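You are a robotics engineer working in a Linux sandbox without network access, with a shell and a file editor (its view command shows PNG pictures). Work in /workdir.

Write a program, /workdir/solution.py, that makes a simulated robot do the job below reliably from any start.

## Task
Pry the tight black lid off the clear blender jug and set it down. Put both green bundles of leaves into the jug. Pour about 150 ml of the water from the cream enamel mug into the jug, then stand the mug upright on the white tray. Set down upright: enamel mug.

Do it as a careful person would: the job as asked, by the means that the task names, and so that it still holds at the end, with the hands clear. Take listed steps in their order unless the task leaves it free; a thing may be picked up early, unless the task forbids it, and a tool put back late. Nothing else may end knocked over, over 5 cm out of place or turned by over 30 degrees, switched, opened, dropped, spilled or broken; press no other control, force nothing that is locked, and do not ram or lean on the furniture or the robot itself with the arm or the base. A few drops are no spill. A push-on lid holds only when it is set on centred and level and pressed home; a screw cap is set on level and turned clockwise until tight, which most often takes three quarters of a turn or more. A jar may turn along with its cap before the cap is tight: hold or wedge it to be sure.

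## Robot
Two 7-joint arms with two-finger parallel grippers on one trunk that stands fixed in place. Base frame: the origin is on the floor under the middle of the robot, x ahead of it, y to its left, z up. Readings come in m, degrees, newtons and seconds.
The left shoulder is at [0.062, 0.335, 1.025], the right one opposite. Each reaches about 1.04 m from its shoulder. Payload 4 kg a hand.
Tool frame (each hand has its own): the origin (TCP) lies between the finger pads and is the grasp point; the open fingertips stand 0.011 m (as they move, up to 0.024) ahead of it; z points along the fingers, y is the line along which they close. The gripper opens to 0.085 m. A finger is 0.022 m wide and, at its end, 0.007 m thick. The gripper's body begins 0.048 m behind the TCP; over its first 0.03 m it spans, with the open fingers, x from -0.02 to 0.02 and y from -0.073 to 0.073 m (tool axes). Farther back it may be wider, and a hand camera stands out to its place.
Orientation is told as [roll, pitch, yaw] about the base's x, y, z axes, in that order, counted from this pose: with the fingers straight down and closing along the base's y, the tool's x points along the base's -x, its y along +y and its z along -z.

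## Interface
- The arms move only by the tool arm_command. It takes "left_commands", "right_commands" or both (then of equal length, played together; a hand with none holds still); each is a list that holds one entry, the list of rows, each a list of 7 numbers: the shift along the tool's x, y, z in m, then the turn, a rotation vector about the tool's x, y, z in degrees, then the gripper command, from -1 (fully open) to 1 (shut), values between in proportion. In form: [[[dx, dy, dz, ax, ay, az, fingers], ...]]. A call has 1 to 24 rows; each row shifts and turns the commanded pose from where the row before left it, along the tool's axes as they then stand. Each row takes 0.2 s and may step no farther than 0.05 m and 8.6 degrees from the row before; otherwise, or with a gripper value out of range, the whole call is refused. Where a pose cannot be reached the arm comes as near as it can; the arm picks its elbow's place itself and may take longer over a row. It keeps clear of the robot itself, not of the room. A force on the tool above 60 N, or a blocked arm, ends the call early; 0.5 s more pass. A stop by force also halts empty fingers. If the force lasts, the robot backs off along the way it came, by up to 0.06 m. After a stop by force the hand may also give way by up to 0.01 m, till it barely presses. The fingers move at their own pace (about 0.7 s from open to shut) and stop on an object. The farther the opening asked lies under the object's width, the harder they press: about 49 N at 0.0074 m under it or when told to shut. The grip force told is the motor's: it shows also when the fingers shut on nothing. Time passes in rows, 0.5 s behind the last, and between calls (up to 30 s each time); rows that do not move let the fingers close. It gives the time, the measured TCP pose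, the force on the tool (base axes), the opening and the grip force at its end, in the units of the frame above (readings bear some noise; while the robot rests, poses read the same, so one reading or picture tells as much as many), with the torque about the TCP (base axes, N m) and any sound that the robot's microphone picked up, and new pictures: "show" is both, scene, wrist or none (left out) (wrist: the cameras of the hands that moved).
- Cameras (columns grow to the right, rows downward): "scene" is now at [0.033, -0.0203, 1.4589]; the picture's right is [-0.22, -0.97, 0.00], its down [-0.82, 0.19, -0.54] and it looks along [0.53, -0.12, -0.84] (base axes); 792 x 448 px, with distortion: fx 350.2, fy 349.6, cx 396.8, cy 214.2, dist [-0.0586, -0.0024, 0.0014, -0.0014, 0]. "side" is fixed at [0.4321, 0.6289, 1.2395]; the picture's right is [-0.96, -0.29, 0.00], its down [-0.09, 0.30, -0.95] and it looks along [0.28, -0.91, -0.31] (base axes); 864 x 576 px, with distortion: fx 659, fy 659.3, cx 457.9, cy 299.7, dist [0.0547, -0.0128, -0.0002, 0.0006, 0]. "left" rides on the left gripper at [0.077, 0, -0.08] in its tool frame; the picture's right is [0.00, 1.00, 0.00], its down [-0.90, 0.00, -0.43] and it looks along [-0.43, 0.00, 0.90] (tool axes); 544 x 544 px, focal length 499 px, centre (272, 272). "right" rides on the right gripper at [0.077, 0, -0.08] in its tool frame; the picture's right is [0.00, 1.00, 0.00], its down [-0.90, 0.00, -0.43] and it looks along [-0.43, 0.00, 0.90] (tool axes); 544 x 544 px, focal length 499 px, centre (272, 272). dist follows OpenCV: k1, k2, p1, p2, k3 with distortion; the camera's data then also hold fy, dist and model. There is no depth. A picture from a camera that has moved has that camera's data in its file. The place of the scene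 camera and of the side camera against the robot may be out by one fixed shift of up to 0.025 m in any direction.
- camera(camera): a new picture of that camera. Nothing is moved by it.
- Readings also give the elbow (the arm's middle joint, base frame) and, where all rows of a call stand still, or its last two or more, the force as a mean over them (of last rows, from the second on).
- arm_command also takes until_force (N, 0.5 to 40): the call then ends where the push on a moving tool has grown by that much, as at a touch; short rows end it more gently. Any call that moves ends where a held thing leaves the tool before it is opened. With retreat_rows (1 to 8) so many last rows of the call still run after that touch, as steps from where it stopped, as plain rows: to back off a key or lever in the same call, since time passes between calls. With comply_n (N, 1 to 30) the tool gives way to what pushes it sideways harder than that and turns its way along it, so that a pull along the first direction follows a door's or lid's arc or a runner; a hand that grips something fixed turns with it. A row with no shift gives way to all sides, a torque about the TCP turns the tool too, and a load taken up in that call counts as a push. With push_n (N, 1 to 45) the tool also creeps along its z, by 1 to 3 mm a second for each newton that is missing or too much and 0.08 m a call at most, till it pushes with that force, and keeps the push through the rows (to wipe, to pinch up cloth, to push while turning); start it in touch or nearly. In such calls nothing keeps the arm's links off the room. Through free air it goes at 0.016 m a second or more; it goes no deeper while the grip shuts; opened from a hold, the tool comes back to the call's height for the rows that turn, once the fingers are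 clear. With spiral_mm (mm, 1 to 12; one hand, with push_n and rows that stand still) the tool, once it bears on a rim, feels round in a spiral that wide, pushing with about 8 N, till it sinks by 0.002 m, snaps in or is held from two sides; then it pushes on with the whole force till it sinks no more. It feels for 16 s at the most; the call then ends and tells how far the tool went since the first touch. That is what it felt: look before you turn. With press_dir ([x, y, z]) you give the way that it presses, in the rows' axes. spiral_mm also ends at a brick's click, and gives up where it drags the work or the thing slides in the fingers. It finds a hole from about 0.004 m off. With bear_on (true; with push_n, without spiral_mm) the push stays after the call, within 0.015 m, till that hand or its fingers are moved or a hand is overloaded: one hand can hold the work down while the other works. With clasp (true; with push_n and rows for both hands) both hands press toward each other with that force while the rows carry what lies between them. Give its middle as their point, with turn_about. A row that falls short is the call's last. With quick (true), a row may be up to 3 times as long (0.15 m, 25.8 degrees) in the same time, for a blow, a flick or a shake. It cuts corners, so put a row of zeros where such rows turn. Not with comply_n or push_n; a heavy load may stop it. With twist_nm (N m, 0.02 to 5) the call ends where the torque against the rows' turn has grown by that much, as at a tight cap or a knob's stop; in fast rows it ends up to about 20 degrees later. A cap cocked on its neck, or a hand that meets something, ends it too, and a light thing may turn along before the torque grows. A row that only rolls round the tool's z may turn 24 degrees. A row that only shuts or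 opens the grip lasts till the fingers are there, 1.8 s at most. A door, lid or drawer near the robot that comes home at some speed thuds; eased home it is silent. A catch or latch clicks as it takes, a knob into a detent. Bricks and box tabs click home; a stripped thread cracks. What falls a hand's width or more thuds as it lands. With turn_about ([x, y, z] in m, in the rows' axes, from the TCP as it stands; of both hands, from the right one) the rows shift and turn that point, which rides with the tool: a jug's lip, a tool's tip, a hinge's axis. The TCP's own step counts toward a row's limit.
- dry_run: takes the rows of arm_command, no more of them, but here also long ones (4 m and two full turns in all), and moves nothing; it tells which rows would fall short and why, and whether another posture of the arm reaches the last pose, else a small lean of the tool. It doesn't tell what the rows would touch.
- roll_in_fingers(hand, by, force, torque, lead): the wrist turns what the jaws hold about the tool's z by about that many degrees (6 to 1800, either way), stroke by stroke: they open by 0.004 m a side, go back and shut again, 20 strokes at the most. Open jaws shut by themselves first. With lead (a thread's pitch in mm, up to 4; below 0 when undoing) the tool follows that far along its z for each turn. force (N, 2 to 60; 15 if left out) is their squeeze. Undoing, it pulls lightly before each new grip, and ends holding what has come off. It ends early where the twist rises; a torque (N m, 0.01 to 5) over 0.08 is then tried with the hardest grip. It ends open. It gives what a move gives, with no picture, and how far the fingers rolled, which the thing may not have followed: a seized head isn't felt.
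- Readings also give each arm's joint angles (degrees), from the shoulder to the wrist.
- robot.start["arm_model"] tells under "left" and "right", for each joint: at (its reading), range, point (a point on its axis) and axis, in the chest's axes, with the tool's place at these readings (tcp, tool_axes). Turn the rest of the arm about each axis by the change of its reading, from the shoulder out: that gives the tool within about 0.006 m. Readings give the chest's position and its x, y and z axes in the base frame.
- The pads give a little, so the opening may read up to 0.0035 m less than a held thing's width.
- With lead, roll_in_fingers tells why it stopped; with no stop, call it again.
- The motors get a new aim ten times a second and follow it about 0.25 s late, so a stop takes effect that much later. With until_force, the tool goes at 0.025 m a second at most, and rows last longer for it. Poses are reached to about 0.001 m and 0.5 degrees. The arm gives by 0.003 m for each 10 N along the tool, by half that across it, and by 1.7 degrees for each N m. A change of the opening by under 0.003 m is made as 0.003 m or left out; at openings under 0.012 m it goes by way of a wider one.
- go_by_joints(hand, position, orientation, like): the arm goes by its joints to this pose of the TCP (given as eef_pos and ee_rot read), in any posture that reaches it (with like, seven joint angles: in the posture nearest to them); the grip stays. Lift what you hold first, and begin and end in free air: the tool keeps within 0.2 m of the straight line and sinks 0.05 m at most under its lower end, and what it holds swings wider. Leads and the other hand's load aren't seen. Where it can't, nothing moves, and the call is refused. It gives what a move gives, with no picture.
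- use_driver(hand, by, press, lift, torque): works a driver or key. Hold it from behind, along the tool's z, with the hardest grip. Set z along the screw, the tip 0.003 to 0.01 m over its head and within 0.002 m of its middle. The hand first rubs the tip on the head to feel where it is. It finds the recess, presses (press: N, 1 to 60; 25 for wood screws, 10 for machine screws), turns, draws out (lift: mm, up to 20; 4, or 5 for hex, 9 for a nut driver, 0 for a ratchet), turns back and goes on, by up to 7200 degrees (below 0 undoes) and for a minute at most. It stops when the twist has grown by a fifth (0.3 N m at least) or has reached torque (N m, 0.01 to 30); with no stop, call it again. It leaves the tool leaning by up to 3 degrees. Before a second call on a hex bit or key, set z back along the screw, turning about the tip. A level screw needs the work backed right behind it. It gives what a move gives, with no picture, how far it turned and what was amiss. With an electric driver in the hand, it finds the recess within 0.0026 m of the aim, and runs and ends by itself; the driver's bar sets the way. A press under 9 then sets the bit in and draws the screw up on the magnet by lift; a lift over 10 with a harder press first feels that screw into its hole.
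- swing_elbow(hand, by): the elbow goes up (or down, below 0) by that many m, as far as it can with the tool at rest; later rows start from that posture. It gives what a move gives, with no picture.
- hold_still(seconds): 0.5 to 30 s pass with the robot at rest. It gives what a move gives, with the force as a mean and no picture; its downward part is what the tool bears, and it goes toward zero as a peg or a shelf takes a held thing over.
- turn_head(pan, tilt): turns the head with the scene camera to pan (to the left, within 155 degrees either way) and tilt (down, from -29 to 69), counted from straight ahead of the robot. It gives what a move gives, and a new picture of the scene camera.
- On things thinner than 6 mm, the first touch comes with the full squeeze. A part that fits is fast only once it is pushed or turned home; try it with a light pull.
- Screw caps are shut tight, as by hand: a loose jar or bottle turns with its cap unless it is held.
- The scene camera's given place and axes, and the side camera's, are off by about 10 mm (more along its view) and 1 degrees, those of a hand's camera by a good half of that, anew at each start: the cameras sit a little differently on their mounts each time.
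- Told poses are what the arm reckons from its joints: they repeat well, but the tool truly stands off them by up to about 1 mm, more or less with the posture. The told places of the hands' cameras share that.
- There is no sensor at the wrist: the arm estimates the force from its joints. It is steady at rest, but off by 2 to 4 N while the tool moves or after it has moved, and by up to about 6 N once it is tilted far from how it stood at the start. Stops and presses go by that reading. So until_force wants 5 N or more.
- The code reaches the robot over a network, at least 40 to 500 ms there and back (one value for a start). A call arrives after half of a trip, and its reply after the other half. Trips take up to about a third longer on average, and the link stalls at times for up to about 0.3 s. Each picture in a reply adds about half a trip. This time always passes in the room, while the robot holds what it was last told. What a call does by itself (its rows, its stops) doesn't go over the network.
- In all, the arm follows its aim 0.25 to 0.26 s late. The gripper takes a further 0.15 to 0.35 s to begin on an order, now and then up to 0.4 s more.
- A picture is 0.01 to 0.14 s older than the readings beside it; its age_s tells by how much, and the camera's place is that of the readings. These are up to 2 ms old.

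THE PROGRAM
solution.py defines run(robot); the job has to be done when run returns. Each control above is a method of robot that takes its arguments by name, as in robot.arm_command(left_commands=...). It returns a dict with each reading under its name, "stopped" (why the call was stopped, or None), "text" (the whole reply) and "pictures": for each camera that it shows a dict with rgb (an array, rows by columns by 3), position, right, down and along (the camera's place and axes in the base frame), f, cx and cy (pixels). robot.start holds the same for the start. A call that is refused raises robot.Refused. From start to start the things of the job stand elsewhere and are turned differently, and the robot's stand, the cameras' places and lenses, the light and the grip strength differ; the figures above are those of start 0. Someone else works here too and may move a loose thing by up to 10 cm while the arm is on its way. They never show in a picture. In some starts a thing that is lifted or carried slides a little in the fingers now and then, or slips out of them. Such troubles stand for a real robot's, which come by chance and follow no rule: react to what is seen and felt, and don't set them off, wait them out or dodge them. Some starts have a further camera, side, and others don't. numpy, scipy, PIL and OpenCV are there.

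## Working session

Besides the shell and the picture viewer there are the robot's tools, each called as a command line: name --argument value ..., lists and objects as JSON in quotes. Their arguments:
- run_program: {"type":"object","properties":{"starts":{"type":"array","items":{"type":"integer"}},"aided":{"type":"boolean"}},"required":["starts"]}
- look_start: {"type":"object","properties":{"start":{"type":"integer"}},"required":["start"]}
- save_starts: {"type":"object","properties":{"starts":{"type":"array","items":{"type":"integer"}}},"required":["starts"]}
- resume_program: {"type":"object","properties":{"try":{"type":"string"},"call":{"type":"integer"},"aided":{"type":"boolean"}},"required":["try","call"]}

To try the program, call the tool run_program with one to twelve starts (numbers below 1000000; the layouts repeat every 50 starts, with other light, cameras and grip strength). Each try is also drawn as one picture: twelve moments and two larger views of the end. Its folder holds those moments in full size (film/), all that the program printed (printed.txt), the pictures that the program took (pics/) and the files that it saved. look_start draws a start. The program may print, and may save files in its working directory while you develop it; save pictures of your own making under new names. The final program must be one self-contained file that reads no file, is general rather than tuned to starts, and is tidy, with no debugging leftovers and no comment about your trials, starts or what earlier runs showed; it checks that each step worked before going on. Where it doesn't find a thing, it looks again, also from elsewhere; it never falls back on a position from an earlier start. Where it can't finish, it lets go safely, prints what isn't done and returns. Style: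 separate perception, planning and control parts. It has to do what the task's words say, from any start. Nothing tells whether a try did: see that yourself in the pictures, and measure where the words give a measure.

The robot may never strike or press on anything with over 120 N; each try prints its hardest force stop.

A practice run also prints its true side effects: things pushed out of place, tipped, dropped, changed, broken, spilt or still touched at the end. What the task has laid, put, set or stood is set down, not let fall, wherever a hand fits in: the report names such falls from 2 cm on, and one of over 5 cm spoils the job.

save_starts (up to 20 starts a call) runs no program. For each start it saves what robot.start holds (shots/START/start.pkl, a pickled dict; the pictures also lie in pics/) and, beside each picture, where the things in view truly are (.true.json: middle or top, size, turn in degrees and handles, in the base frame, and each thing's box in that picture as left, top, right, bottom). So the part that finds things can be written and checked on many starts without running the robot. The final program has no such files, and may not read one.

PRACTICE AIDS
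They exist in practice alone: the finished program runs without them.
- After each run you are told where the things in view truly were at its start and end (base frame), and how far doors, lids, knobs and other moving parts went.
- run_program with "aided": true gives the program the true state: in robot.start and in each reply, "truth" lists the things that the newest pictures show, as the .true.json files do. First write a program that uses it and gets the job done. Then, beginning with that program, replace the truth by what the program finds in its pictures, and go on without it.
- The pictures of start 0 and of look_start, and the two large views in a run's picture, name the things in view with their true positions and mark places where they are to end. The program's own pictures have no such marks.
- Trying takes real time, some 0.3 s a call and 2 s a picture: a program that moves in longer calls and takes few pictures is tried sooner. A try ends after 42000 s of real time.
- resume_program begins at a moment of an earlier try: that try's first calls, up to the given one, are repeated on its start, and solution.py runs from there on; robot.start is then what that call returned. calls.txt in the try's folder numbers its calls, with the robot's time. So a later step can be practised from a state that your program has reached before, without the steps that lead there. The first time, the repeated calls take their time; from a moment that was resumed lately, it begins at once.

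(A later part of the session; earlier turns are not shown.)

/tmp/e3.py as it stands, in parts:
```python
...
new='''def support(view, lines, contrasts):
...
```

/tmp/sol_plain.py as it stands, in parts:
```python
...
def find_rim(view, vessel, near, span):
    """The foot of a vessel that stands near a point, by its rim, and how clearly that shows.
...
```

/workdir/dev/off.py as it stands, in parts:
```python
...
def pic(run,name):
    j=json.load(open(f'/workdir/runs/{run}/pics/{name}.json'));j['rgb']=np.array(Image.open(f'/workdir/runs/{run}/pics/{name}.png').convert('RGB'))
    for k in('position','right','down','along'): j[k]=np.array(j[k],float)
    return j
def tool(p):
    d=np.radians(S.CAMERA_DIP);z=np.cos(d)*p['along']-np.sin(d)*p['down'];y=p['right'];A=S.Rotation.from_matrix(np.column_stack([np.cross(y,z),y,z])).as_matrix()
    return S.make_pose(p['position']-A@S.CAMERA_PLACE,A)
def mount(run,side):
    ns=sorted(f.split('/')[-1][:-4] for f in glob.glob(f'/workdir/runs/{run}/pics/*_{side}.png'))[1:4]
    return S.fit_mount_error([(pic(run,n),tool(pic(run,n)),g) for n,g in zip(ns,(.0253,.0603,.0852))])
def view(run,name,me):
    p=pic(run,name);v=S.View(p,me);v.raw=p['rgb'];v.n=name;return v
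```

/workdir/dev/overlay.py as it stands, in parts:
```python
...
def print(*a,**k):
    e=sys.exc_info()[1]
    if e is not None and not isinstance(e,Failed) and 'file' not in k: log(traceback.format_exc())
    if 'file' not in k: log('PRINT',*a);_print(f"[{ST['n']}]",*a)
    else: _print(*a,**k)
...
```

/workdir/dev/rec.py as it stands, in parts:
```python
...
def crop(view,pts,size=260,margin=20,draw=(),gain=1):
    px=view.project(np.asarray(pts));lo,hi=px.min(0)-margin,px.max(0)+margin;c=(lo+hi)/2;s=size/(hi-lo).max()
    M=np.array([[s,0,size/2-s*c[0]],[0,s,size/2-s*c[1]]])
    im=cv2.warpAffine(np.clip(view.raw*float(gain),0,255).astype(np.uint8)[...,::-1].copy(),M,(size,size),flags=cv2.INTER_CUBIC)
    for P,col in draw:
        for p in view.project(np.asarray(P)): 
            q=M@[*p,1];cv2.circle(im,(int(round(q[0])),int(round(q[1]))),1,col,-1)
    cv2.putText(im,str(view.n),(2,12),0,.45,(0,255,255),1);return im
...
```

run_program --starts '[5047,5043,5031,5001,5006,5010,5013,5018,5022,5024,5027,5038]'

```text
start 5047: the program ran to its end; ended at 555 s after 226 calls; force stops 0; side effects: none; picture: runs/064_start5047/film.png
truly, at the start (base frame, m): blender jug middle [0.745, -0.44, 0.853], turned -125.0 degrees; pandan bundle middle [0.944, -0.051, 0.787], turned 71.0 degrees; pandan bundle middle [0.888, -0.03, 0.783], turned 79.0 degrees; enamel cup middle [0.684, 0.255, 0.805], turned 0.0 degrees; draining tray top [0.814, -0.008, 0.764], turned 72.0 degrees
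truly, at the end (base frame, m): blender jug middle [0.748, -0.436, 0.853], turned -126.0 degrees; pandan bundle middle [0.774, -0.438, 0.856], turned 70.0 degrees; pandan bundle middle [0.747, -0.4, 0.851], turned -113.0 degrees; enamel cup middle [0.802, 0.007, 0.809], turned -22.0 degrees; draining tray top [0.814, -0.008, 0.764], turned 72.0 degrees; oven heat dial middle [0.635, -1.028, 1.03], turned to 0.0 degrees (shut 0.0, open 270.0)
truly, parts that move: oven door turns from 0 (shut) to 88 (open) degrees: 0 at the start, 0 to 0 on the way, 0 at the end; oven heat dial turns from 0 (shut) to 270 (open) degrees: 0 at the start, 0 to 0 on the way, 0 at the end; blender rotor turns from 0 (shut) to 360 (open) degrees: 0 at the start, 0 to 3.2 on the way, 2 at the end; waffle maker lid turns from 0 (shut) to 95 (open) degrees: -0 at the start, -0 to -0 on the way, -0 at the end; waffle maker socket switch turns from -7 (shut) to 7 (open) degrees: -7 at the start, -7 to -7 on the way, -7 at the end; sideboard top drawer slides from 0 (shut) to 280 (open) mm: 0 at the start, 0 to 0 on the way, 0 at the end; oven socket switch turns from -7 (shut) to 7 (open) degrees: 7 at the start, 7 to 7 on the way, 7 at the end; left inner window slides from 0 (shut) to 445 (open) mm: 0 at the start, 0 to 0 on the way, 0 at the end
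Poured about 144 ml.
All done.

start 5043: the program ran to its end; ended at 544 s after 215 calls; force stops 0; side effects: none; picture: runs/064_start5043/film.png
truly, at the start (base frame, m): blender jug middle [0.604, -0.448, 0.853], turned -19.0 degrees; pandan bundle middle [0.818, 0.072, 0.787], turned 130.0 degrees; pandan bundle middle [0.77, 0.036, 0.783], turned 138.0 degrees; enamel cup middle [0.591, 0.275, 0.805], turned 0.0 degrees; draining tray top [0.713, -0.016, 0.764], turned 130.0 degrees; blender lid middle [0.582, -0.44, 0.963], turned -19.0 degrees
truly, at the end (base frame, m): blender jug middle [0.598, -0.442, 0.853], turned -27.0 degrees; pandan bundle middle [0.598, -0.442, 0.849], turned -83.0 degrees; pandan bundle middle [0.555, -0.445, 0.854], turned -96.0 degrees; enamel cup middle [0.773, 0.037, 0.809], turned -60.0 degrees; draining tray top [0.713, -0.016, 0.764], turned 130.0 degrees; oven heat dial middle [0.585, -1.078, 1.03], turned to 0.0 degrees (shut 0.0, open 270.0); oven door middle [0.608, -0.796, 0.981], turned to 0.0 degrees (shut 0.0, open 88.0); oven timer middle [0.585, -1.078, 0.9], turned to 0.0 degrees (shut 0.0, open 270.0)
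truly, parts that move: oven door turns from 0 (shut) to 88 (open) degrees: 0 at the start, 0 to 0 on the way, 0 at the end; blender rotor turns from 0 (shut) to 360 (open) degrees: -0 at the start, -0 to 9.9 on the way, 9.1 at the end; oven heat dial turns from 0 (shut) to 270 (open) degrees: 0 at the start, 0 to 0 on the way, 0 at the end; oven timer turns from 0 (shut) to 270 (open) degrees: 0 at the start, 0 to 0 on the way, 0 at the end; waffle maker lid turns from 0 (shut) to 95 (open) degrees: -0 at the start, -0 to -0 on the way, -0 at the end; waffle maker socket switch turns from -7 (shut) to 7 (open) degrees: -7 at the start, -7 to -7 on the way, -7 at the end; oven socket switch turns from -7 (shut) to 7 (open) degrees: 7 at the start, 7 to 7 on the way, 7 at the end; sideboard top drawer slides from 0 (shut) to 280 (open) mm: 0 at the start, 0 to 0 on the way, 0 at the end
Poured about 148 ml.
All done.

start 5031: the program ran to its end; ended at 413 s after 180 calls; force stops 0; side effects: none; picture: runs/064_start5031/film.png
truly, at the start (base frame, m): blender jug middle [0.653, -0.45, 0.853], turned 90.0 degrees; pandan bundle middle [0.653, 0.122, 0.787], turned -176.0 degrees; pandan bundle middle [0.654, 0.062, 0.783], turned -168.0 degrees; enamel cup middle [0.634, 0.245, 0.805], turned 0.0 degrees; draining tray top [0.662, -0.015, 0.764], turned -176.0 degrees; pandan tea box middle [0.655, -0.615, 1.197], turned 0.0 degrees; oven door middle [0.608, -0.796, 0.981], turned to 0.0 degrees (shut 0.0, open 88.0); draining tray middle [0.662, -0.015, 0.768], turned -176.0 degrees
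truly, at the end (base frame, m): blender jug middle [0.597, -0.444, 0.853], turned 95.0 degrees; pandan bundle middle [0.576, -0.469, 0.904], turned 115.0 degrees; pandan bundle middle [0.604, -0.457, 0.843], turned 120.0 degrees; enamel cup middle [0.683, -0.085, 0.809], turned -74.0 degrees; draining tray top [0.662, -0.015, 0.764], turned -176.0 degrees; oven heat dial middle [0.585, -1.078, 1.03], turned to 0.0 degrees (shut 0.0, open 270.0); oven door middle [0.608, -0.796, 0.981], turned to 0.0 degrees (shut 0.0, open 88.0); oven timer middle [0.585, -1.078, 0.9], turned to 0.0 degrees (shut 0.0, open 270.0)
truly, parts that move: oven door turns from 0 (shut) to 88 (open) degrees: 0 at the start, 0 to 0 on the way, 0 at the end; oven heat dial turns from 0 (shut) to 270 (open) degrees: 0 at the start, 0 to 0 on the way, 0 at the end; oven timer turns from 0 (shut) to 270 (open) degrees: 0 at the start, 0 to 0 on the way, 0 at the end; blender rotor turns from 0 (shut) to 360 (open) degrees: 0 at the start, -2.5 to 0.4 on the way, -2.5 at the end; waffle maker socket switch turns from -7 (shut) to 7 (open) degrees: -7 at the start, -7 to -7 on the way, -7 at the end; waffle maker lid turns from 0 (shut) to 95 (open) degrees: -0 at the start, -0 to -0 on the way, -0 at the end; oven socket switch turns from -7 (shut) to 7 (open) degrees: 7 at the start, 7 to 7 on the way, 7 at the end; sideboard top drawer slides from 0 (shut) to 280 (open) mm: 0 at the start, 0 to 0 on the way, 0 at the end
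Poured about 150 ml.
All done.

start 5001: the program ran to its end; ended at 399 s after 174 calls; force stops 0; side effects: none; picture: runs/064_start5001/film.png
truly, at the start (base frame, m): blender jug middle [0.684, -0.199, 0.853], turned 26.0 degrees; pandan bundle middle [0.779, -0.018, 0.787], turned -8.0 degrees; pandan bundle middle [0.79, 0.041, 0.783], turned 0.0 degrees; enamel cup middle [0.579, 0.324, 0.805], turned -5.0 degrees; draining tray top [0.798, 0.118, 0.764], turned -8.0 degrees; pandan tea box middle [0.655, -0.515, 1.197], turned 0.0 degrees; oven door middle [0.608, -0.696, 0.981], turned to 0.0 degrees (shut 0.0, open 88.0)
truly, at the end (base frame, m): blender jug middle [0.686, -0.199, 0.853], turned 29.0 degrees; pandan bundle middle [0.674, -0.188, 0.852], turned -47.0 degrees; pandan bundle middle [0.647, -0.226, 0.854], turned -37.0 degrees; enamel cup middle [0.839, 0.202, 0.809], turned 6.0 degrees; draining tray top [0.798, 0.118, 0.764], turned -8.0 degrees; oven timer middle [0.585, -0.978, 0.9], turned to 0.0 degrees (shut 0.0, open 270.0); oven door middle [0.608, -0.696, 0.981], turned to 0.0 degrees (shut 0.0, open 88.0)
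truly, parts that move: oven door turns from 0 (shut) to 88 (open) degrees: 0 at the start, 0 to 0 on the way, 0 at the end; oven heat dial turns from 0 (shut) to 270 (open) degrees: 0 at the start, 0 to 0 on the way, 0 at the end; oven timer turns from 0 (shut) to 270 (open) degrees: 0 at the start, 0 to 0 on the way, 0 at the end; waffle maker lid turns from 0 (shut) to 95 (open) degrees: -0 at the start, -0 to -0 on the way, -0 at the end; blender rotor turns from 0 (shut) to 360 (open) degrees: 0 at the start, 0 to 17.5 on the way, 16.7 at the end; waffle maker socket switch turns from -7 (shut) to 7 (open) degrees: -7 at the start, -7 to -7 on the way, -7 at the end; sideboard top drawer slides from 0 (shut) to 280 (open) mm: 0 at the start, 0 to 0 on the way, 0 at the end; oven socket switch turns from -7 (shut) to 7 (open) degrees: 7 at the start, 7 to 7 on the way, 7 at the end
Poured about 150 ml.
All done.

start 5006: the program ran to its end; ended at 536 s after 221 calls; force stops 0; side effects: none; picture: runs/064_start5006/film.png
truly, at the start (base frame, m): blender jug middle [0.668, -0.452, 0.853], turned 84.0 degrees; pandan bundle middle [0.614, -0.182, 0.787], turned -89.0 degrees; pandan bundle middle [0.674, -0.184, 0.783], turned -81.0 degrees; enamel cup middle [0.719, 0.087, 0.805], turned -108.0 degrees; draining tray top [0.751, -0.179, 0.764], turned -89.0 degrees
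truly, at the end (base frame, m): blender jug middle [0.675, -0.444, 0.853], turned 79.0 degrees; pandan bundle middle [0.692, -0.45, 0.894], turned -72.0 degrees; pandan bundle middle [0.663, -0.472, 0.845], turned -18.0 degrees; enamel cup middle [0.66, -0.159, 0.809], turned -143.0 degrees; draining tray top [0.751, -0.179, 0.764], turned -89.0 degrees; oven door middle [0.658, -0.796, 0.981], turned to 0.0 degrees (shut 0.0, open 88.0)
truly, parts that move: oven door turns from 0 (shut) to 88 (open) degrees: 0 at the start, 0 to 0 on the way, 0 at the end; waffle maker lid turns from 0 (shut) to 95 (open) degrees: -0 at the start, -0 to -0 on the way, -0 at the end; oven heat dial turns from 0 (shut) to 270 (open) degrees: 0 at the start, 0 to 0 on the way, 0 at the end; blender rotor turns from 0 (shut) to 360 (open) degrees: -0 at the start, -0 to 9.1 on the way, 9.1 at the end; waffle maker socket switch turns from -7 (shut) to 7 (open) degrees: -7 at the start, -7 to -7 on the way, -7 at the end; sideboard top drawer slides from 0 (shut) to 280 (open) mm: 0 at the start, 0 to 0 on the way, 0 at the end; oven socket switch turns from -7 (shut) to 7 (open) degrees: 7 at the start, 7 to 7 on the way, 7 at the end; sideboard middle drawer slides from 0 (shut) to 280 (open) mm: 0 at the start, 0 to 0 on the way, 0 at the end
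Poured about 147 ml.
All done.

start 5010: the program ran to its end; ended at 455 s after 176 calls; force stops 0; side effects: none; picture: runs/064_start5010/film.png
truly, at the start (base frame, m): blender jug middle [0.641, -0.188, 0.853], turned 30.0 degrees; pandan bundle middle [0.594, 0.108, 0.787], turned -87.0 degrees; pandan bundle middle [0.654, 0.108, 0.783], turned -79.0 degrees; enamel cup middle [0.57, 0.325, 0.805], turned 0.0 degrees; draining tray top [0.731, 0.116, 0.764], turned -86.0 degrees; pandan tea box middle [0.655, -0.565, 1.197], turned 0.0 degrees; oven door middle [0.608, -0.746, 0.981], turned to 0.0 degrees (shut 0.0, open 88.0)
truly, at the end (base frame, m): blender jug middle [0.673, -0.252, 0.853], turned 30.0 degrees; pandan bundle middle [0.656, -0.288, 0.856], turned -56.0 degrees; pandan bundle middle [0.65, -0.244, 0.85], turned 12.0 degrees; enamel cup middle [0.817, 0.117, 0.809], turned -76.0 degrees; draining tray top [0.731, 0.116, 0.764], turned -86.0 degrees; oven heat dial middle [0.585, -1.028, 1.03], turned to 0.0 degrees (shut 0.0, open 270.0); oven timer middle [0.585, -1.028, 0.9], turned to 0.0 degrees (shut 0.0, open 270.0); oven door middle [0.608, -0.746, 0.981], turned to 0.0 degrees (shut 0.0, open 88.0)
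truly, parts that move: oven door turns from 0 (shut) to 88 (open) degrees: 0 at the start, 0 to 0 on the way, 0 at the end; oven heat dial turns from 0 (shut) to 270 (open) degrees: 0 at the start, 0 to 0 on the way, 0 at the end; oven timer turns from 0 (shut) to 270 (open) degrees: 0 at the start, 0 to 0 on the way, 0 at the end; waffle maker lid turns from 0 (shut) to 95 (open) degrees: -0 at the start, -0 to -0 on the way, -0 at the end; blender rotor turns from 0 (shut) to 360 (open) degrees: 0 at the start, -1.2 to 0 on the way, -1.2 at the end; waffle maker socket switch turns from -7 (shut) to 7 (open) degrees: -7 at the start, -7 to -7 on the way, -7 at the end; sideboard top drawer slides from 0 (shut) to 280 (open) mm: 0 at the start, 0 to 0 on the way, 0 at the end; oven socket switch turns from -7 (shut) to 7 (open) degrees: 7 at the start, 7 to 7 on the way, 7 at the end
Poured about 148 ml.
All done.

start 5013: the program ran to its end; ended at 564 s after 235 calls; force stops 0; side effects: none; picture: runs/064_start5013/film.png
truly, at the start (base frame, m): blender jug middle [0.668, -0.385, 0.853], turned 13.0 degrees; pandan bundle middle [0.663, -0.225, 0.787], turned 0.0 degrees; pandan bundle middle [0.665, -0.165, 0.783], turned 8.0 degrees; enamel cup middle [0.61, 0.175, 0.805], turned 18.0 degrees; draining tray top [0.662, -0.088, 0.764], turned 1.0 degrees
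truly, at the end (base frame, m): blender jug middle [0.663, -0.378, 0.853], turned 7.0 degrees; pandan bundle middle [0.665, -0.373, 0.855], turned -66.0 degrees; pandan bundle middle [0.622, -0.378, 0.851], turned -63.0 degrees; enamel cup middle [0.69, -0.064, 0.809], turned -38.0 degrees; draining tray top [0.662, -0.088, 0.764], turned 1.0 degrees; oven heat dial middle [0.585, -0.978, 1.03], turned to 0.0 degrees (shut 0.0, open 270.0); oven timer middle [0.585, -0.978, 0.9], turned to 0.0 degrees (shut 0.0, open 270.0); oven door middle [0.608, -0.696, 0.981], turned to 0.0 degrees (shut 0.0, open 88.0)
truly, parts that move: oven door turns from 0 (shut) to 88 (open) degrees: 0 at the start, 0 to 0 on the way, 0 at the end; oven heat dial turns from 0 (shut) to 270 (open) degrees: 0 at the start, 0 to 0 on the way, 0 at the end; oven timer turns from 0 (shut) to 270 (open) degrees: 0 at the start, 0 to 0 on the way, 0 at the end; blender rotor turns from 0 (shut) to 360 (open) degrees: 0 at the start, 0 to 3.4 on the way, 3 at the end; waffle maker lid turns from 0 (shut) to 95 (open) degrees: -0 at the start, -0 to -0 on the way, -0 at the end; waffle maker socket switch turns from -7 (shut) to 7 (open) degrees: -7 at the start, -7 to -7 on the way, -7 at the end; oven socket switch turns from -7 (shut) to 7 (open) degrees: 7 at the start, 7 to 7 on the way, 7 at the end; sideboard top drawer slides from 0 (shut) to 280 (open) mm: 0 at the start, 0 to 0 on the way, 0 at the end
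Poured about 147 ml.
All done.

start 5018: the program ran to its end; ended at 586 s after 239 calls; force stops 0; side effects: none; picture: runs/064_start5018/film.png
truly, at the start (base frame, m): blender jug middle [0.747, -0.429, 0.853], turned -135.0 degrees; pandan bundle middle [0.625, -0.126, 0.787], turned -98.0 degrees; pandan bundle middle [0.684, -0.137, 0.783], turned -90.0 degrees; enamel cup middle [0.634, 0.2, 0.805], turned 0.0 degrees; draining tray top [0.761, -0.145, 0.764], turned -98.0 degrees; pandan tea box middle [0.655, -0.615, 1.197], turned 0.0 degrees
truly, at the end (base frame, m): blender jug middle [0.747, -0.426, 0.853], turned -133.0 degrees; pandan bundle middle [0.753, -0.418, 0.842], turned -2.0 degrees; pandan bundle middle [0.769, -0.382, 0.875], turned -20.0 degrees; enamel cup middle [0.646, -0.113, 0.809], turned -88.0 degrees; draining tray top [0.761, -0.145, 0.764], turned -98.0 degrees; oven door middle [0.608, -0.796, 0.981], turned to 0.0 degrees (shut 0.0, open 88.0)
truly, parts that move: oven door turns from 0 (shut) to 88 (open) degrees: 0 at the start, 0 to 0 on the way, 0 at the end; waffle maker lid turns from 0 (shut) to 95 (open) degrees: -0 at the start, -0 to -0 on the way, -0 at the end; oven timer turns from 0 (shut) to 270 (open) degrees: 0 at the start, 0 to 0 on the way, 0 at the end; blender rotor turns from 0 (shut) to 360 (open) degrees: -0 at the start, -2.6 to 0.7 on the way, -2.6 at the end; waffle maker socket switch turns from -7 (shut) to 7 (open) degrees: -7 at the start, -7 to -7 on the way, -7 at the end; oven socket switch turns from -7 (shut) to 7 (open) degrees: 7 at the start, 7 to 7 on the way, 7 at the end; sideboard top drawer slides from 0 (shut) to 280 (open) mm: 0 at the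 start, 0 to 0 on the way, 0 at the end; left inner window slides from 0 (shut) to 445 (open) mm: 0 at the start, 0 to 0 on the way, 0 at the end
Poured about 141 ml.
All done.

start 5022: the program ran to its end; ended at 518 s after 216 calls; force stops 0; side effects: none; picture: runs/064_start5022/film.png
truly, at the start (base frame, m): blender jug middle [0.625, -0.399, 0.853], turned -3.0 degrees; pandan bundle middle [0.792, 0.015, 0.787], turned 149.0 degrees; pandan bundle middle [0.759, -0.035, 0.783], turned 157.0 degrees; enamel cup middle [0.896, 0.208, 0.805], turned 21.0 degrees; draining tray top [0.722, -0.103, 0.764], turned 149.0 degrees; blender lid middle [0.601, -0.398, 0.963], turned -3.0 degrees; pandan tea box middle [0.655, -0.615, 1.197], turned 0.0 degrees
truly, at the end (base frame, m): blender jug middle [0.625, -0.402, 0.853], turned -7.0 degrees; pandan bundle middle [0.62, -0.42, 0.893], turned 20.0 degrees; pandan bundle middle [0.596, -0.385, 0.846], turned 58.0 degrees; enamel cup middle [0.781, -0.032, 0.809], turned -8.0 degrees; draining tray top [0.722, -0.103, 0.764], turned 149.0 degrees; oven door middle [0.608, -0.796, 0.981], turned to 0.0 degrees (shut 0.0, open 88.0); oven timer middle [0.585, -1.078, 0.9], turned to 0.0 degrees (shut 0.0, open 270.0)
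truly, parts that move: oven door turns from 0 (shut) to 88 (open) degrees: 0 at the start, 0 to 0 on the way, 0 at the end; blender rotor turns from 0 (shut) to 360 (open) degrees: -0 at the start, -0 to 9.2 on the way, 1.2 at the end; waffle maker lid turns from 0 (shut) to 95 (open) degrees: -0 at the start, -0 to -0 on the way, -0 at the end; oven heat dial turns from 0 (shut) to 270 (open) degrees: 0 at the start, 0 to 0 on the way, 0 at the end; oven timer turns from 0 (shut) to 270 (open) degrees: 0 at the start, 0 to 0 on the way, 0 at the end; waffle maker socket switch turns from -7 (shut) to 7 (open) degrees: -7 at the start, -7 to -7 on the way, -7 at the end; oven socket switch turns from -7 (shut) to 7 (open) degrees: 7 at the start, 7 to 7 on the way, 7 at the end; sideboard top drawer slides from 0 (shut) to 280 (open) mm: 0 at the start, 0 to 0 on the way, 0 at the end
Poured about 147 ml.
All done.

start 5024: the program ran to its end; ended at 437 s after 180 calls; force stops 0; side effects: none; picture: runs/064_start5024/film.png
truly, at the start (base frame, m): blender jug middle [0.594, -0.276, 0.853], turned -175.0 degrees; pandan bundle middle [0.906, 0.008, 0.787], turned 102.0 degrees; pandan bundle middle [0.847, -0.002, 0.783], turned 110.0 degrees; enamel cup middle [0.566, 0.255, 0.805], turned 87.0 degrees; draining tray top [0.772, -0.021, 0.764], turned 102.0 degrees; blender lid middle [0.617, -0.274, 0.963], turned -175.0 degrees
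truly, at the end (base frame, m): blender jug middle [0.593, -0.276, 0.853], turned -175.0 degrees; pandan bundle middle [0.631, -0.286, 0.897], turned 64.0 degrees; pandan bundle middle [0.616, -0.264, 0.842], turned 135.0 degrees; enamel cup middle [0.726, -0.023, 0.809], turned 15.0 degrees; draining tray top [0.772, -0.021, 0.764], turned 102.0 degrees; oven timer middle [0.585, -0.978, 0.9], turned to 0.0 degrees (shut 0.0, open 270.0); oven door middle [0.608, -0.696, 0.981], turned to 0.0 degrees (shut 0.0, open 88.0)
truly, parts that move: oven door turns from 0 (shut) to 88 (open) degrees: 0 at the start, 0 to 0 on the way, 0 at the end; oven heat dial turns from 0 (shut) to 270 (open) degrees: 0 at the start, 0 to 0 on the way, 0 at the end; oven timer turns from 0 (shut) to 270 (open) degrees: 0 at the start, 0 to 0 on the way, 0 at the end; waffle maker lid turns from 0 (shut) to 95 (open) degrees: -0 at the start, -0 to -0 on the way, -0 at the end; blender rotor turns from 0 (shut) to 360 (open) degrees: -0 at the start, -0 to 3 on the way, 3 at the end; waffle maker socket switch turns from -7 (shut) to 7 (open) degrees: -7 at the start, -7 to -7 on the way, -7 at the end; sideboard top drawer slides from 0 (shut) to 280 (open) mm: 0 at the start, 0 to 0 on the way, 0 at the end; oven socket switch turns from -7 (shut) to 7 (open) degrees: 7 at the start, 7 to 7 on the way, 7 at the end
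Poured about 146 ml.
All done.

start 5027: the program ran to its end; ended at 620 s after 235 calls; force stops 0; side effects: none; picture: runs/064_start5027/film.png
truly, at the start (base frame, m): blender jug middle [0.774, -0.425, 0.853], turned -151.0 degrees; pandan bundle middle [0.57, -0.121, 0.787], turned -105.0 degrees; pandan bundle middle [0.626, -0.14, 0.783], turned -97.0 degrees; enamel cup middle [0.634, 0.176, 0.805], turned 0.0 degrees; draining tray top [0.702, -0.157, 0.764], turned -105.0 degrees; pandan tea box middle [0.655, -0.615, 1.197], turned 0.0 degrees
truly, at the end (base frame, m): blender jug middle [0.772, -0.423, 0.853], turned -149.0 degrees; pandan bundle middle [0.781, -0.402, 0.848], turned 66.0 degrees; pandan bundle middle [0.821, -0.417, 0.856], turned -120.0 degrees; enamel cup middle [0.613, -0.13, 0.809], turned -83.0 degrees; draining tray top [0.702, -0.157, 0.764], turned -105.0 degrees; oven heat dial middle [0.585, -1.078, 1.03], turned to 0.0 degrees (shut 0.0, open 270.0); oven door middle [0.608, -0.796, 0.981], turned to 0.0 degrees (shut 0.0, open 88.0); oven timer middle [0.585, -1.078, 0.9], turned to 0.0 degrees (shut 0.0, open 270.0)
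truly, parts that move: waffle maker lid turns from 0 (shut) to 95 (open) degrees: -0 at the start, -0 to -0 on the way, -0 at the end; oven door turns from 0 (shut) to 88 (open) degrees: 0 at the start, 0 to 0 on the way, 0 at the end; oven timer turns from 0 (shut) to 270 (open) degrees: 0 at the start, 0 to 0 on the way, 0 at the end; oven heat dial turns from 0 (shut) to 270 (open) degrees: 0 at the start, 0 to 0 on the way, 0 at the end; waffle maker socket switch turns from -7 (shut) to 7 (open) degrees: -7 at the start, -7 to -7 on the way, -7 at the end; blender rotor turns from 0 (shut) to 360 (open) degrees: -0 at the start, -7.9 to 4.6 on the way, 4.6 at the end; oven socket switch turns from -7 (shut) to 7 (open) degrees: 7 at the start, 7 to 7 on the way, 7 at the end; sideboard top drawer slides from 0 (shut) to 280 (open) mm: 0 at the start, 0 to 0 on the way, 0 at the end
Poured about 144 ml.
All done.

start 5038: the program ran to its end; ended at 526 s after 209 calls; force stops 0; side effects: none; picture: runs/064_start5038/film.png
truly, at the start (base frame, m): blender jug middle [0.761, -0.482, 0.853], turned -7.0 degrees; pandan bundle middle [0.857, -0.03, 0.787], turned 129.0 degrees; pandan bundle middle [0.808, -0.065, 0.783], turned 137.0 degrees; enamel cup middle [0.634, 0.159, 0.805], turned 0.0 degrees; draining tray top [0.75, -0.116, 0.764], turned 129.0 degrees; pandan tea box middle [0.655, -0.615, 1.197], turned 0.0 degrees
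truly, at the end (base frame, m): blender jug middle [0.754, -0.477, 0.853], turned -12.0 degrees; pandan bundle middle [0.723, -0.498, 0.916], turned -51.0 degrees; pandan bundle middle [0.735, -0.467, 0.842], turned 29.0 degrees; enamel cup middle [0.784, -0.083, 0.809], turned -23.0 degrees; draining tray top [0.75, -0.116, 0.764], turned 129.0 degrees; oven heat dial middle [0.585, -1.078, 1.03], turned to 0.0 degrees (shut 0.0, open 270.0); oven door middle [0.608, -0.796, 0.981], turned to 0.0 degrees (shut 0.0, open 88.0); oven timer middle [0.585, -1.078, 0.9], turned to 0.0 degrees (shut 0.0, open 270.0)
truly, parts that move: waffle maker lid turns from 0 (shut) to 95 (open) degrees: -0 at the start, -0 to -0 on the way, -0 at the end; oven door turns from 0 (shut) to 88 (open) degrees: 0 at the start, 0 to 0 on the way, 0 at the end; oven heat dial turns from 0 (shut) to 270 (open) degrees: 0 at the start, 0 to 0 on the way, 0 at the end; oven timer turns from 0 (shut) to 270 (open) degrees: 0 at the start, 0 to 0 on the way, 0 at the end; blender rotor turns from 0 (shut) to 360 (open) degrees: -0 at the start, -9.2 to -0 on the way, -9.2 at the end; waffle maker socket switch turns from -7 (shut) to 7 (open) degrees: -7 at the start, -7 to -7 on the way, -7 at the end; sideboard top drawer slides from 0 (shut) to 280 (open) mm: 0 at the start, 0 to 0 on the way, 0 at the end; oven socket switch turns from -7 (shut) to 7 (open) degrees: 7 at the start, 7 to 7 on the way, 7 at the end
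Poured about 154 ml.
All done.
```

```bash
cd /workdir && cat src/[a-z]_*.py | cmp - solution.py && cp solution.py dev/final_064.py && rm -rf dev/src_064 && cp -r src dev/src_064 && ls runs/064_start5031 runs/064_start5031/film && python3 - <<'EOF'
from PIL import Image, ImageDraw
import glob,os
S=[5047,5043,5031,5001,5006,5010,5013,5018,5022,5024,5027,5038]
ims=[]
for s in S:
    fs=sorted(glob.glob(f'runs/064_start{s}/film/*'))
    print(s,len(fs),os.path.basename(fs[-1]),Image.open(fs[-1]).size)
EOF
```

```text
runs/064_start5031:
calls.txt
film
film.png
pics
printed.txt
solution.py

runs/064_start5031/film:
00_0s.png
01_28s.png
02_47s.png
03_75s.png
04_99s.png
05_116s.png
06_151s.png
07_179s.png
08_226s.png
09_287s.png
10_343s.png
11_413s.png
5047 12 11_555s.png (640, 400)
5043 12 11_544s.png (640, 400)
5031 12 11_413s.png (640, 400)
5001 12 11_399s.png (640, 400)
5006 12 11_536s.png (640, 400)
5010 12 11_455s.png (640, 400)
5013 12 11_564s.png (640, 400)
5018 12 11_586s.png (640, 400)
5022 12 11_518s.png (640, 400)
5024 12 11_437s.png (640, 400)
5027 12 11_620s.png (640, 400)
5038 12 11_526s.png (640, 400)
```

View /workdir/runs/064_start5031/film.png

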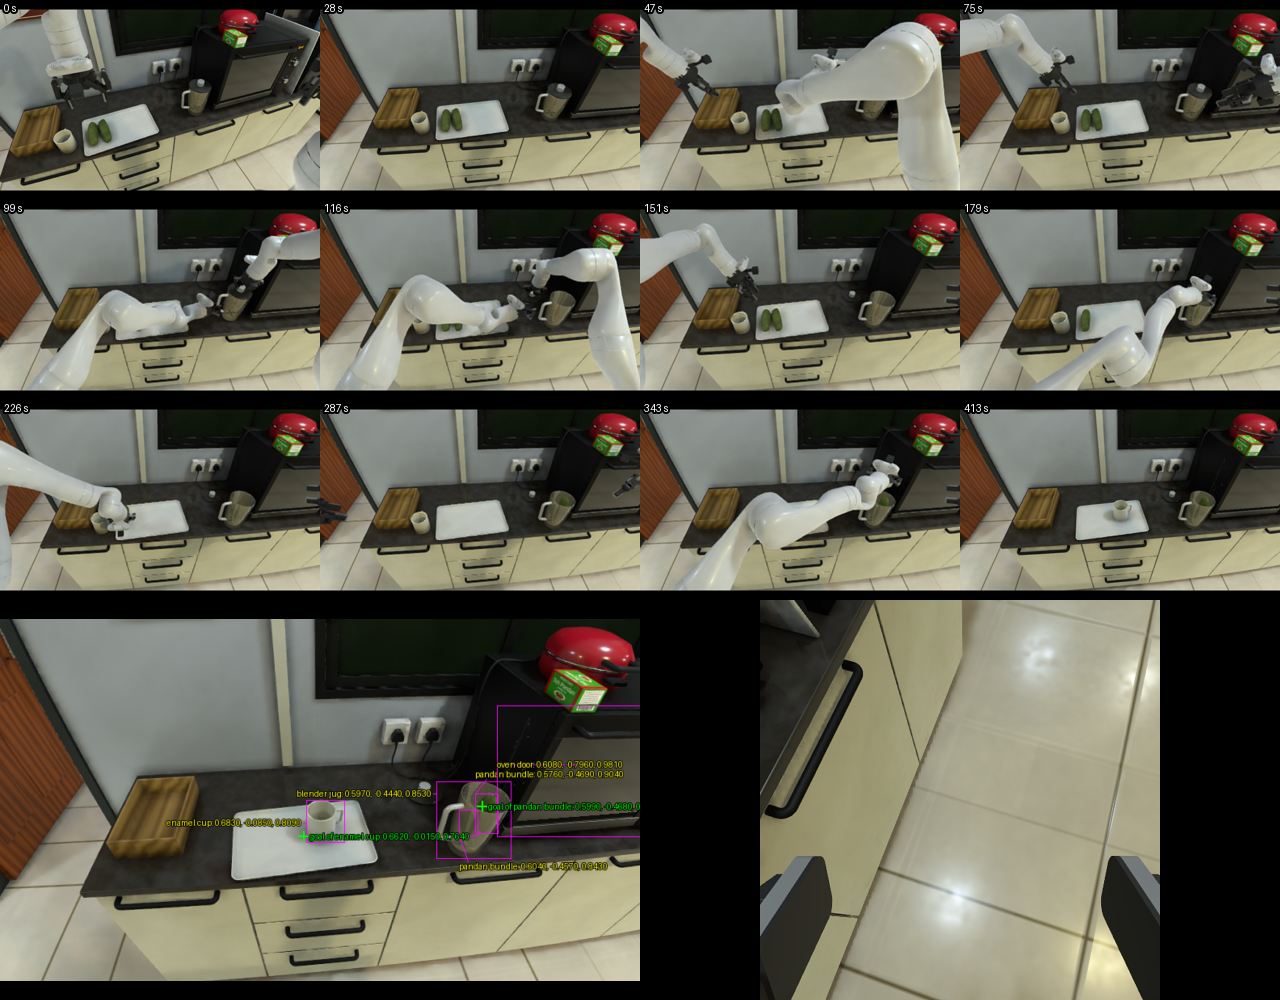

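View /workdir/runs/064_start5010/film.png

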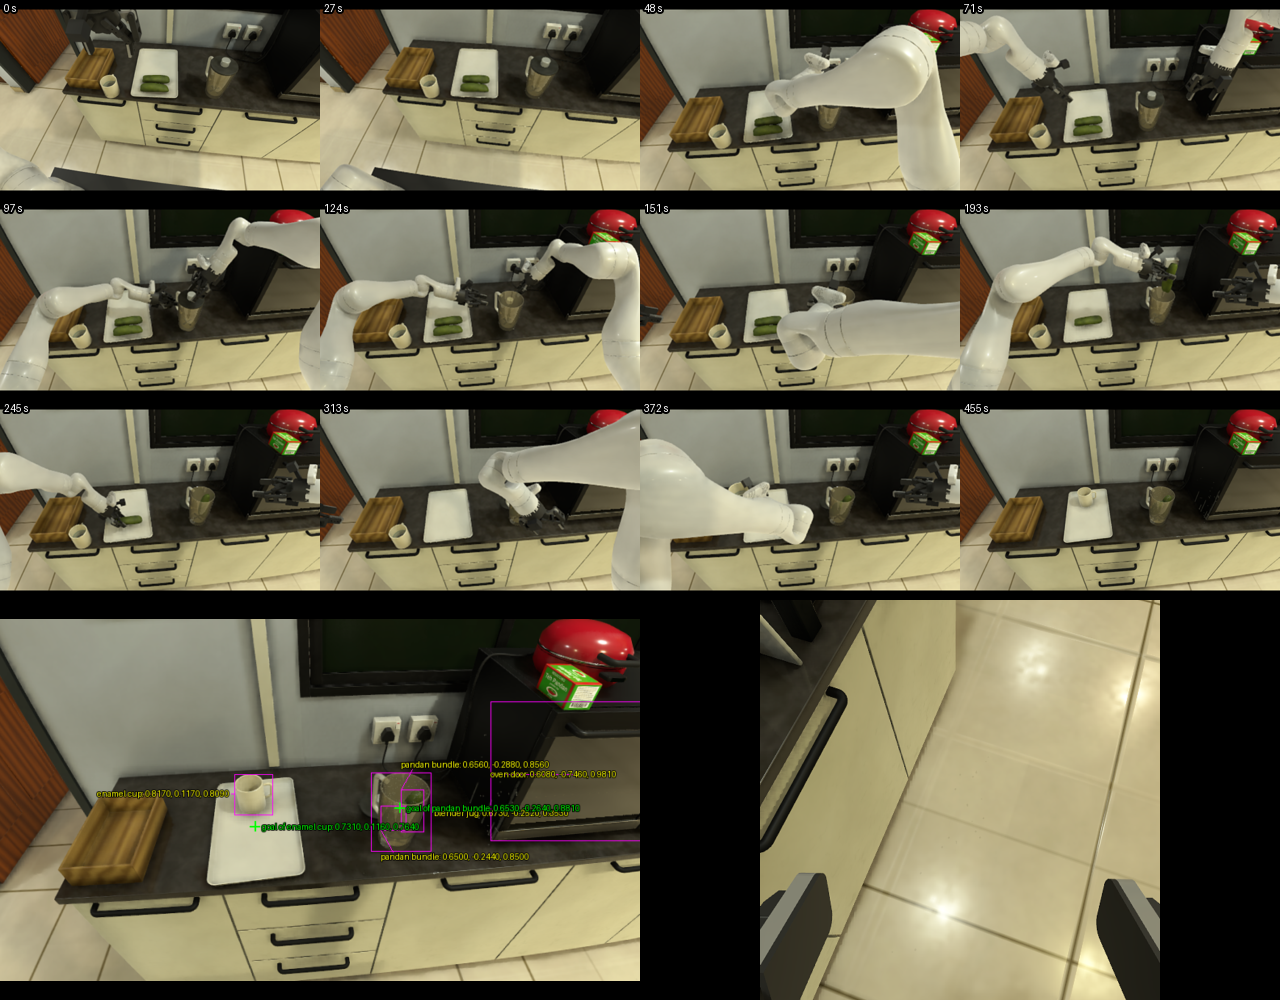

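```bash
cd /workdir && python3 - <<'EOF'
from PIL import Image, ImageDraw
import glob,os
S=[5047,5043,5031,5001,5006,5010,5013,5018,5022,5024,5027,5038]
W=Image.new('RGB',(4*480,3*330))
for i,s in enumerate(S):
    f=sorted(glob.glob(f'runs/064_start{s}/film/*'))[-1]
    im=Image.open(f).convert('RGB').crop((90,90,480,330)).resize((480,330),Image.LANCZOS)
    ImageDraw.Draw(im).text((4,4),str(s),fill=(255,255,0))
    W.paste(im,(i%4*480,i//4*330))
W.save('/tmp/ends064.png')
EOF
grep -il "stopped\|block\|slip\|thud" runs/064_start*/calls.txt; head -5 runs/064_start5010/calls.txt | cut -c1-200; cat dev/off.py | head -40; ls runs/064_start5010/pics | grep png | tr '\n' ' '; echo; ls runs/064_start5031/pics | grep png | tr '\n' ' '
```

```text
1 4.4 s go_by_joints
2 8.9 s go_by_joints
3 10.9 s arm_command
4 11.3 s camera
5 13.4 s arm_command
# offline views from a run's pics
import sys,json,glob; sys.path.insert(0,'/workdir/dev')
from rec import S,crop,sheet
import numpy as np
from PIL import Image
def pic(run,name):
    j=json.load(open(f'/workdir/runs/{run}/pics/{name}.json'));j['rgb']=np.array(Image.open(f'/workdir/runs/{run}/pics/{name}.png').convert('RGB'))
    for k in('position','right','down','along'): j[k]=np.array(j[k],float)
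    return j
def tool(p):
    d=np.radians(S.CAMERA_DIP);z=np.cos(d)*p['along']-np.sin(d)*p['down'];y=p['right'];A=S.Rotation.from_matrix(np.column_stack([np.cross(y,z),y,z])).as_matrix()
    return S.make_pose(p['position']-A@S.CAMERA_PLACE,A)
def mount(run,side):
    ns=sorted(f.split('/')[-1][:-4] for f in glob.glob(f'/workdir/runs/{run}/pics/*_{side}.png'))[1:4]
    return S.fit_mount_error([(pic(run,n),tool(pic(run,n)),g) for n,g in zip(ns,(.0253,.0603,.0852))])
def view(run,name,me):
    p=pic(run,name);v=S.View(p,me);v.raw=p['rgb'];v.n=name;return v
000_left.png 000_right.png 000_scene.png 000_side.png 005_right.png 007_right.png 010_right.png 016_left.png 018_left.png 020_left.png 021_scene.png 026_right.png 029_right.png 031_left.png 034_left.png 037_left.png 039_left.png 042_right.png 052_right.png 056_right.png 077_right.png 084_right.png 091_right.png 095_right.png 098_left.png 102_left.png 112_right.png 123_right.png 126_right.png 130_left.png 133_left.png 143_right.png 155_right.png 160_right.png 166_right.png 169_left.png 176_left.png 182_left.png 188_left.png 189_right.png 196_left.png 201_right.png 211_left.png 
000_left.png 000_right.png 000_scene.png 000_side.png 005_right.png 007_right.png 009_right.png 015_left.png 017_left.png 019_left.png 020_scene.png 025_right.png 028_right.png 030_left.png 033_left.png 035_left.png 037_left.png 040_right.png 047_right.png 058_right.png 062_right.png 082_right.png 089_right.png 094_right.png 097_left.png 101_left.png 111_right.png 123_right.png 128_right.png 131_left.png 137_left.png 147_right.png 158_right.png 164_right.png 170_right.png 173_left.png 179_left.png 186_left.png 192_left.png 193_right.png 200_left.png 204_right.png 214_left.png 
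```

View /tmp/ends064.png

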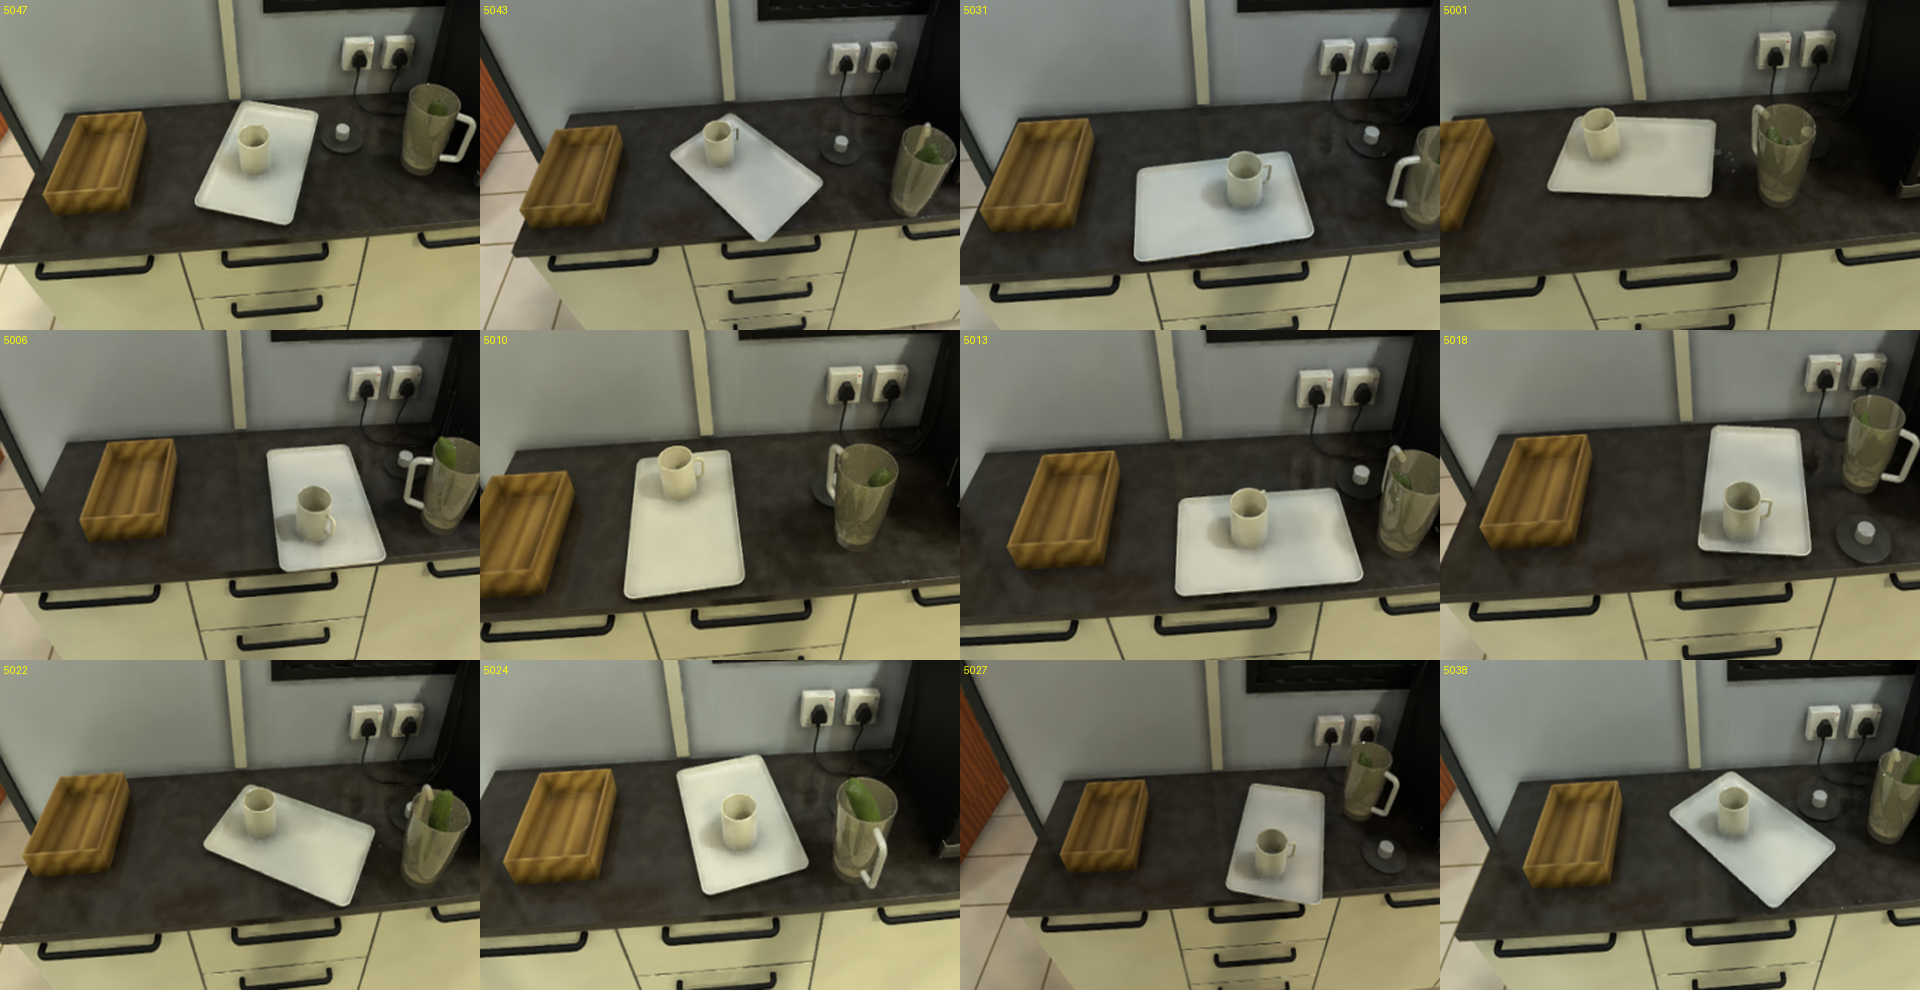

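```bash
cd /workdir && cat > /tmp/tr.py <<'EOF'
import sys,glob; sys.path.insert(0,'/workdir/dev')
from off import *
for run,near in (('064_start5031',(.64,-.45)),('064_start5010',(.67,-.22))):
    me=mount(run,'right'); print(run)
    for f in sorted(glob.glob(f'/workdir/runs/{run}/pics/*_right.png'))[4:]:
        n=f.split('/')[-1][:-4]; v=view(run,n,me)
        try:
            foot,c=S.find_rim(v,S.JUG,np.array([*near,.76]),(.08,.08))
            print(' ',n,np.round(foot,3),round(c,2),'tool',np.round(tool(pic(run,n))[:3,3],2))
        except Exception as e: print(' ',n,'-',e)
EOF
timeout 400 python3 /tmp/tr.py; python3 - <<'EOF'
from PIL import Image
import glob
fs=sorted(glob.glob('/workdir/runs/064_start5001/film/*'))
W=Image.new('RGB',(3*520,2*400))
for i,f in enumerate([fs[0],fs[1],fs[8],fs[9],fs[10],fs[11]]):
    W.paste(Image.open(f).convert('RGB').crop((280,140,410,240)).resize((520,400),Image.LANCZOS),(i%3*520,i//3*400))
    print(f)
W.save('/tmp/specks.png')
EOF
sed -n '60,85p' runs/064_start5010/calls.txt | tr '\n' ';'
```

```text
064_start5031
  025_right [ 0.659 -0.479  0.76 ] 0.26 tool [ 0.51 -0.16  1.13]
  028_right [ 0.656 -0.471  0.76 ] 0.21 tool [ 0.64 -0.23  1.13]
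  040_right [ 0.655 -0.478  0.76 ] 0.27 tool [ 0.63 -0.42  1.12]
  047_right [ 0.656 -0.466  0.76 ] 0.21 tool [ 0.48 -0.57  1.06]
  058_right [ 0.66  -0.474  0.76 ] 0.23 tool [ 0.62 -0.46  1.05]
  062_right [ 0.657 -0.475  0.76 ] 0.25 tool [ 0.62 -0.46  1.05]
  082_right [ 0.554 -0.536  0.76 ] 0.0 tool [ 0.78 -0.41  0.88]
  089_right [ 0.6   -0.468  0.76 ] 0.71 tool [ 0.59 -0.46  1.12]
  094_right [ 0.599 -0.467  0.76 ] 0.68 tool [ 0.45 -0.62  1.1 ]
  111_right [ 0.599 -0.468  0.76 ] 0.59 tool [ 0.45 -0.62  1.1 ]
  123_right [ 0.599 -0.467  0.76 ] 0.75 tool [ 0.55 -0.5   1.12]
  128_right [ 0.599 -0.467  0.76 ] 0.68 tool [ 0.45 -0.62  1.1 ]
  147_right [ 0.599 -0.467  0.76 ] 0.58 tool [ 0.45 -0.62  1.1 ]
  158_right [ 0.599 -0.467  0.76 ] 0.75 tool [ 0.55 -0.5   1.12]
  164_right [ 0.599 -0.468  0.76 ] 0.74 tool [ 0.49 -0.28  1.1 ]
  170_right [ 0.599 -0.467  0.76 ] 0.7 tool [ 0.45 -0.62  1.1 ]
  193_right [ 0.599 -0.467  0.76 ] 0.7 tool [ 0.45 -0.62  1.1 ]
  204_right [ 0.57  -0.373  0.76 ] 0.05 tool [ 0.49 -0.32  1.05]
064_start5010
  026_right [ 0.624 -0.206  0.76 ] 0.26 tool [ 0.51 -0.13  1.13]
  029_right [ 0.749 -0.291  0.76 ] 0.13 tool [ 0.64 -0.21  1.13]
  042_right [ 0.621 -0.202  0.76 ] 0.23 tool [ 0.58 -0.16  1.12]
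  052_right [ 0.62  -0.194  0.76 ] 0.23 tool [ 0.62 -0.24  1.05]
  056_right [ 0.609 -0.195  0.76 ] 0.24 tool [ 0.62 -0.24  1.05]
  077_right [ 0.733 -0.214  0.76 ] 0.07 tool [ 0.76 -0.28  0.88]
  084_right [ 0.652 -0.262  0.76 ] 0.75 tool [ 0.6  -0.25  1.12]
  091_right [ 0.654 -0.264  0.76 ] 0.67 tool [ 0.48 -0.16  1.06]
  095_right [ 0.654 -0.261  0.76 ] 0.65 tool [ 0.5  -0.41  1.1 ]
  112_right [ 0.654 -0.262  0.76 ] 0.58 tool [ 0.5  -0.41  1.1 ]
  123_right [ 0.654 -0.263  0.76 ] 0.66 tool [ 0.6  -0.25  1.12]
  126_right [ 0.654 -0.261  0.76 ] 0.68 tool [ 0.5  -0.41  1.1 ]
  143_right [ 0.654 -0.262  0.76 ] 0.6 tool [ 0.5  -0.41  1.1 ]
  155_right [ 0.652 -0.263  0.76 ] 0.71 tool [ 0.62 -0.31  1.12]
  160_right [ 0.654 -0.265  0.76 ] 0.71 tool [ 0.5  -0.11  1.1 ]
  166_right [ 0.654 -0.261  0.76 ] 0.68 tool [ 0.5  -0.41  1.1 ]
  189_right [ 0.654 -0.263  0.76 ] 0.4 tool [ 0.5  -0.41  1.1 ]
  201_right [ 0.629 -0.154  0.76 ] 0.16 tool [ 0.56 -0.18  1.05]
/workdir/runs/064_start5001/film/00_0s.png
/workdir/runs/064_start5001/film/01_27s.png
/workdir/runs/064_start5001/film/08_213s.png
/workdir/runs/064_start5001/film/09_266s.png
/workdir/runs/064_start5001/film/10_325s.png
/workdir/runs/064_start5001/film/11_399s.png
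60 128.7 s go_by_joints;61 130.2 s arm_command;62 132.4 s go_by_joints;63 134.0 s go_by_joints;64 135.7 s go_by_joints;65 136.0 s camera;66 140.1 s go_by_joints;67 143.7 s go_by_joints;68 147.3 s go_by_joints;69 150.9 s go_by_joints;70 151.2 s camera;71 156.1 s go_by_joints;72 160.8 s go_by_joints;73 161.0 s camera;74 162.8 s arm_command;75 166.4 s go_by_joints;76 166.7 s camera;77 170.7 s arm_command;78 174.1 s go_by_joints;79 174.3 s camera;80 179.1 s arm_command;81 180.5 s arm_command;82 182.2 s arm_command;83 184.8 s arm_command;84 187.7 s go_by_joints;85 189.8 s go_by_joints;
```

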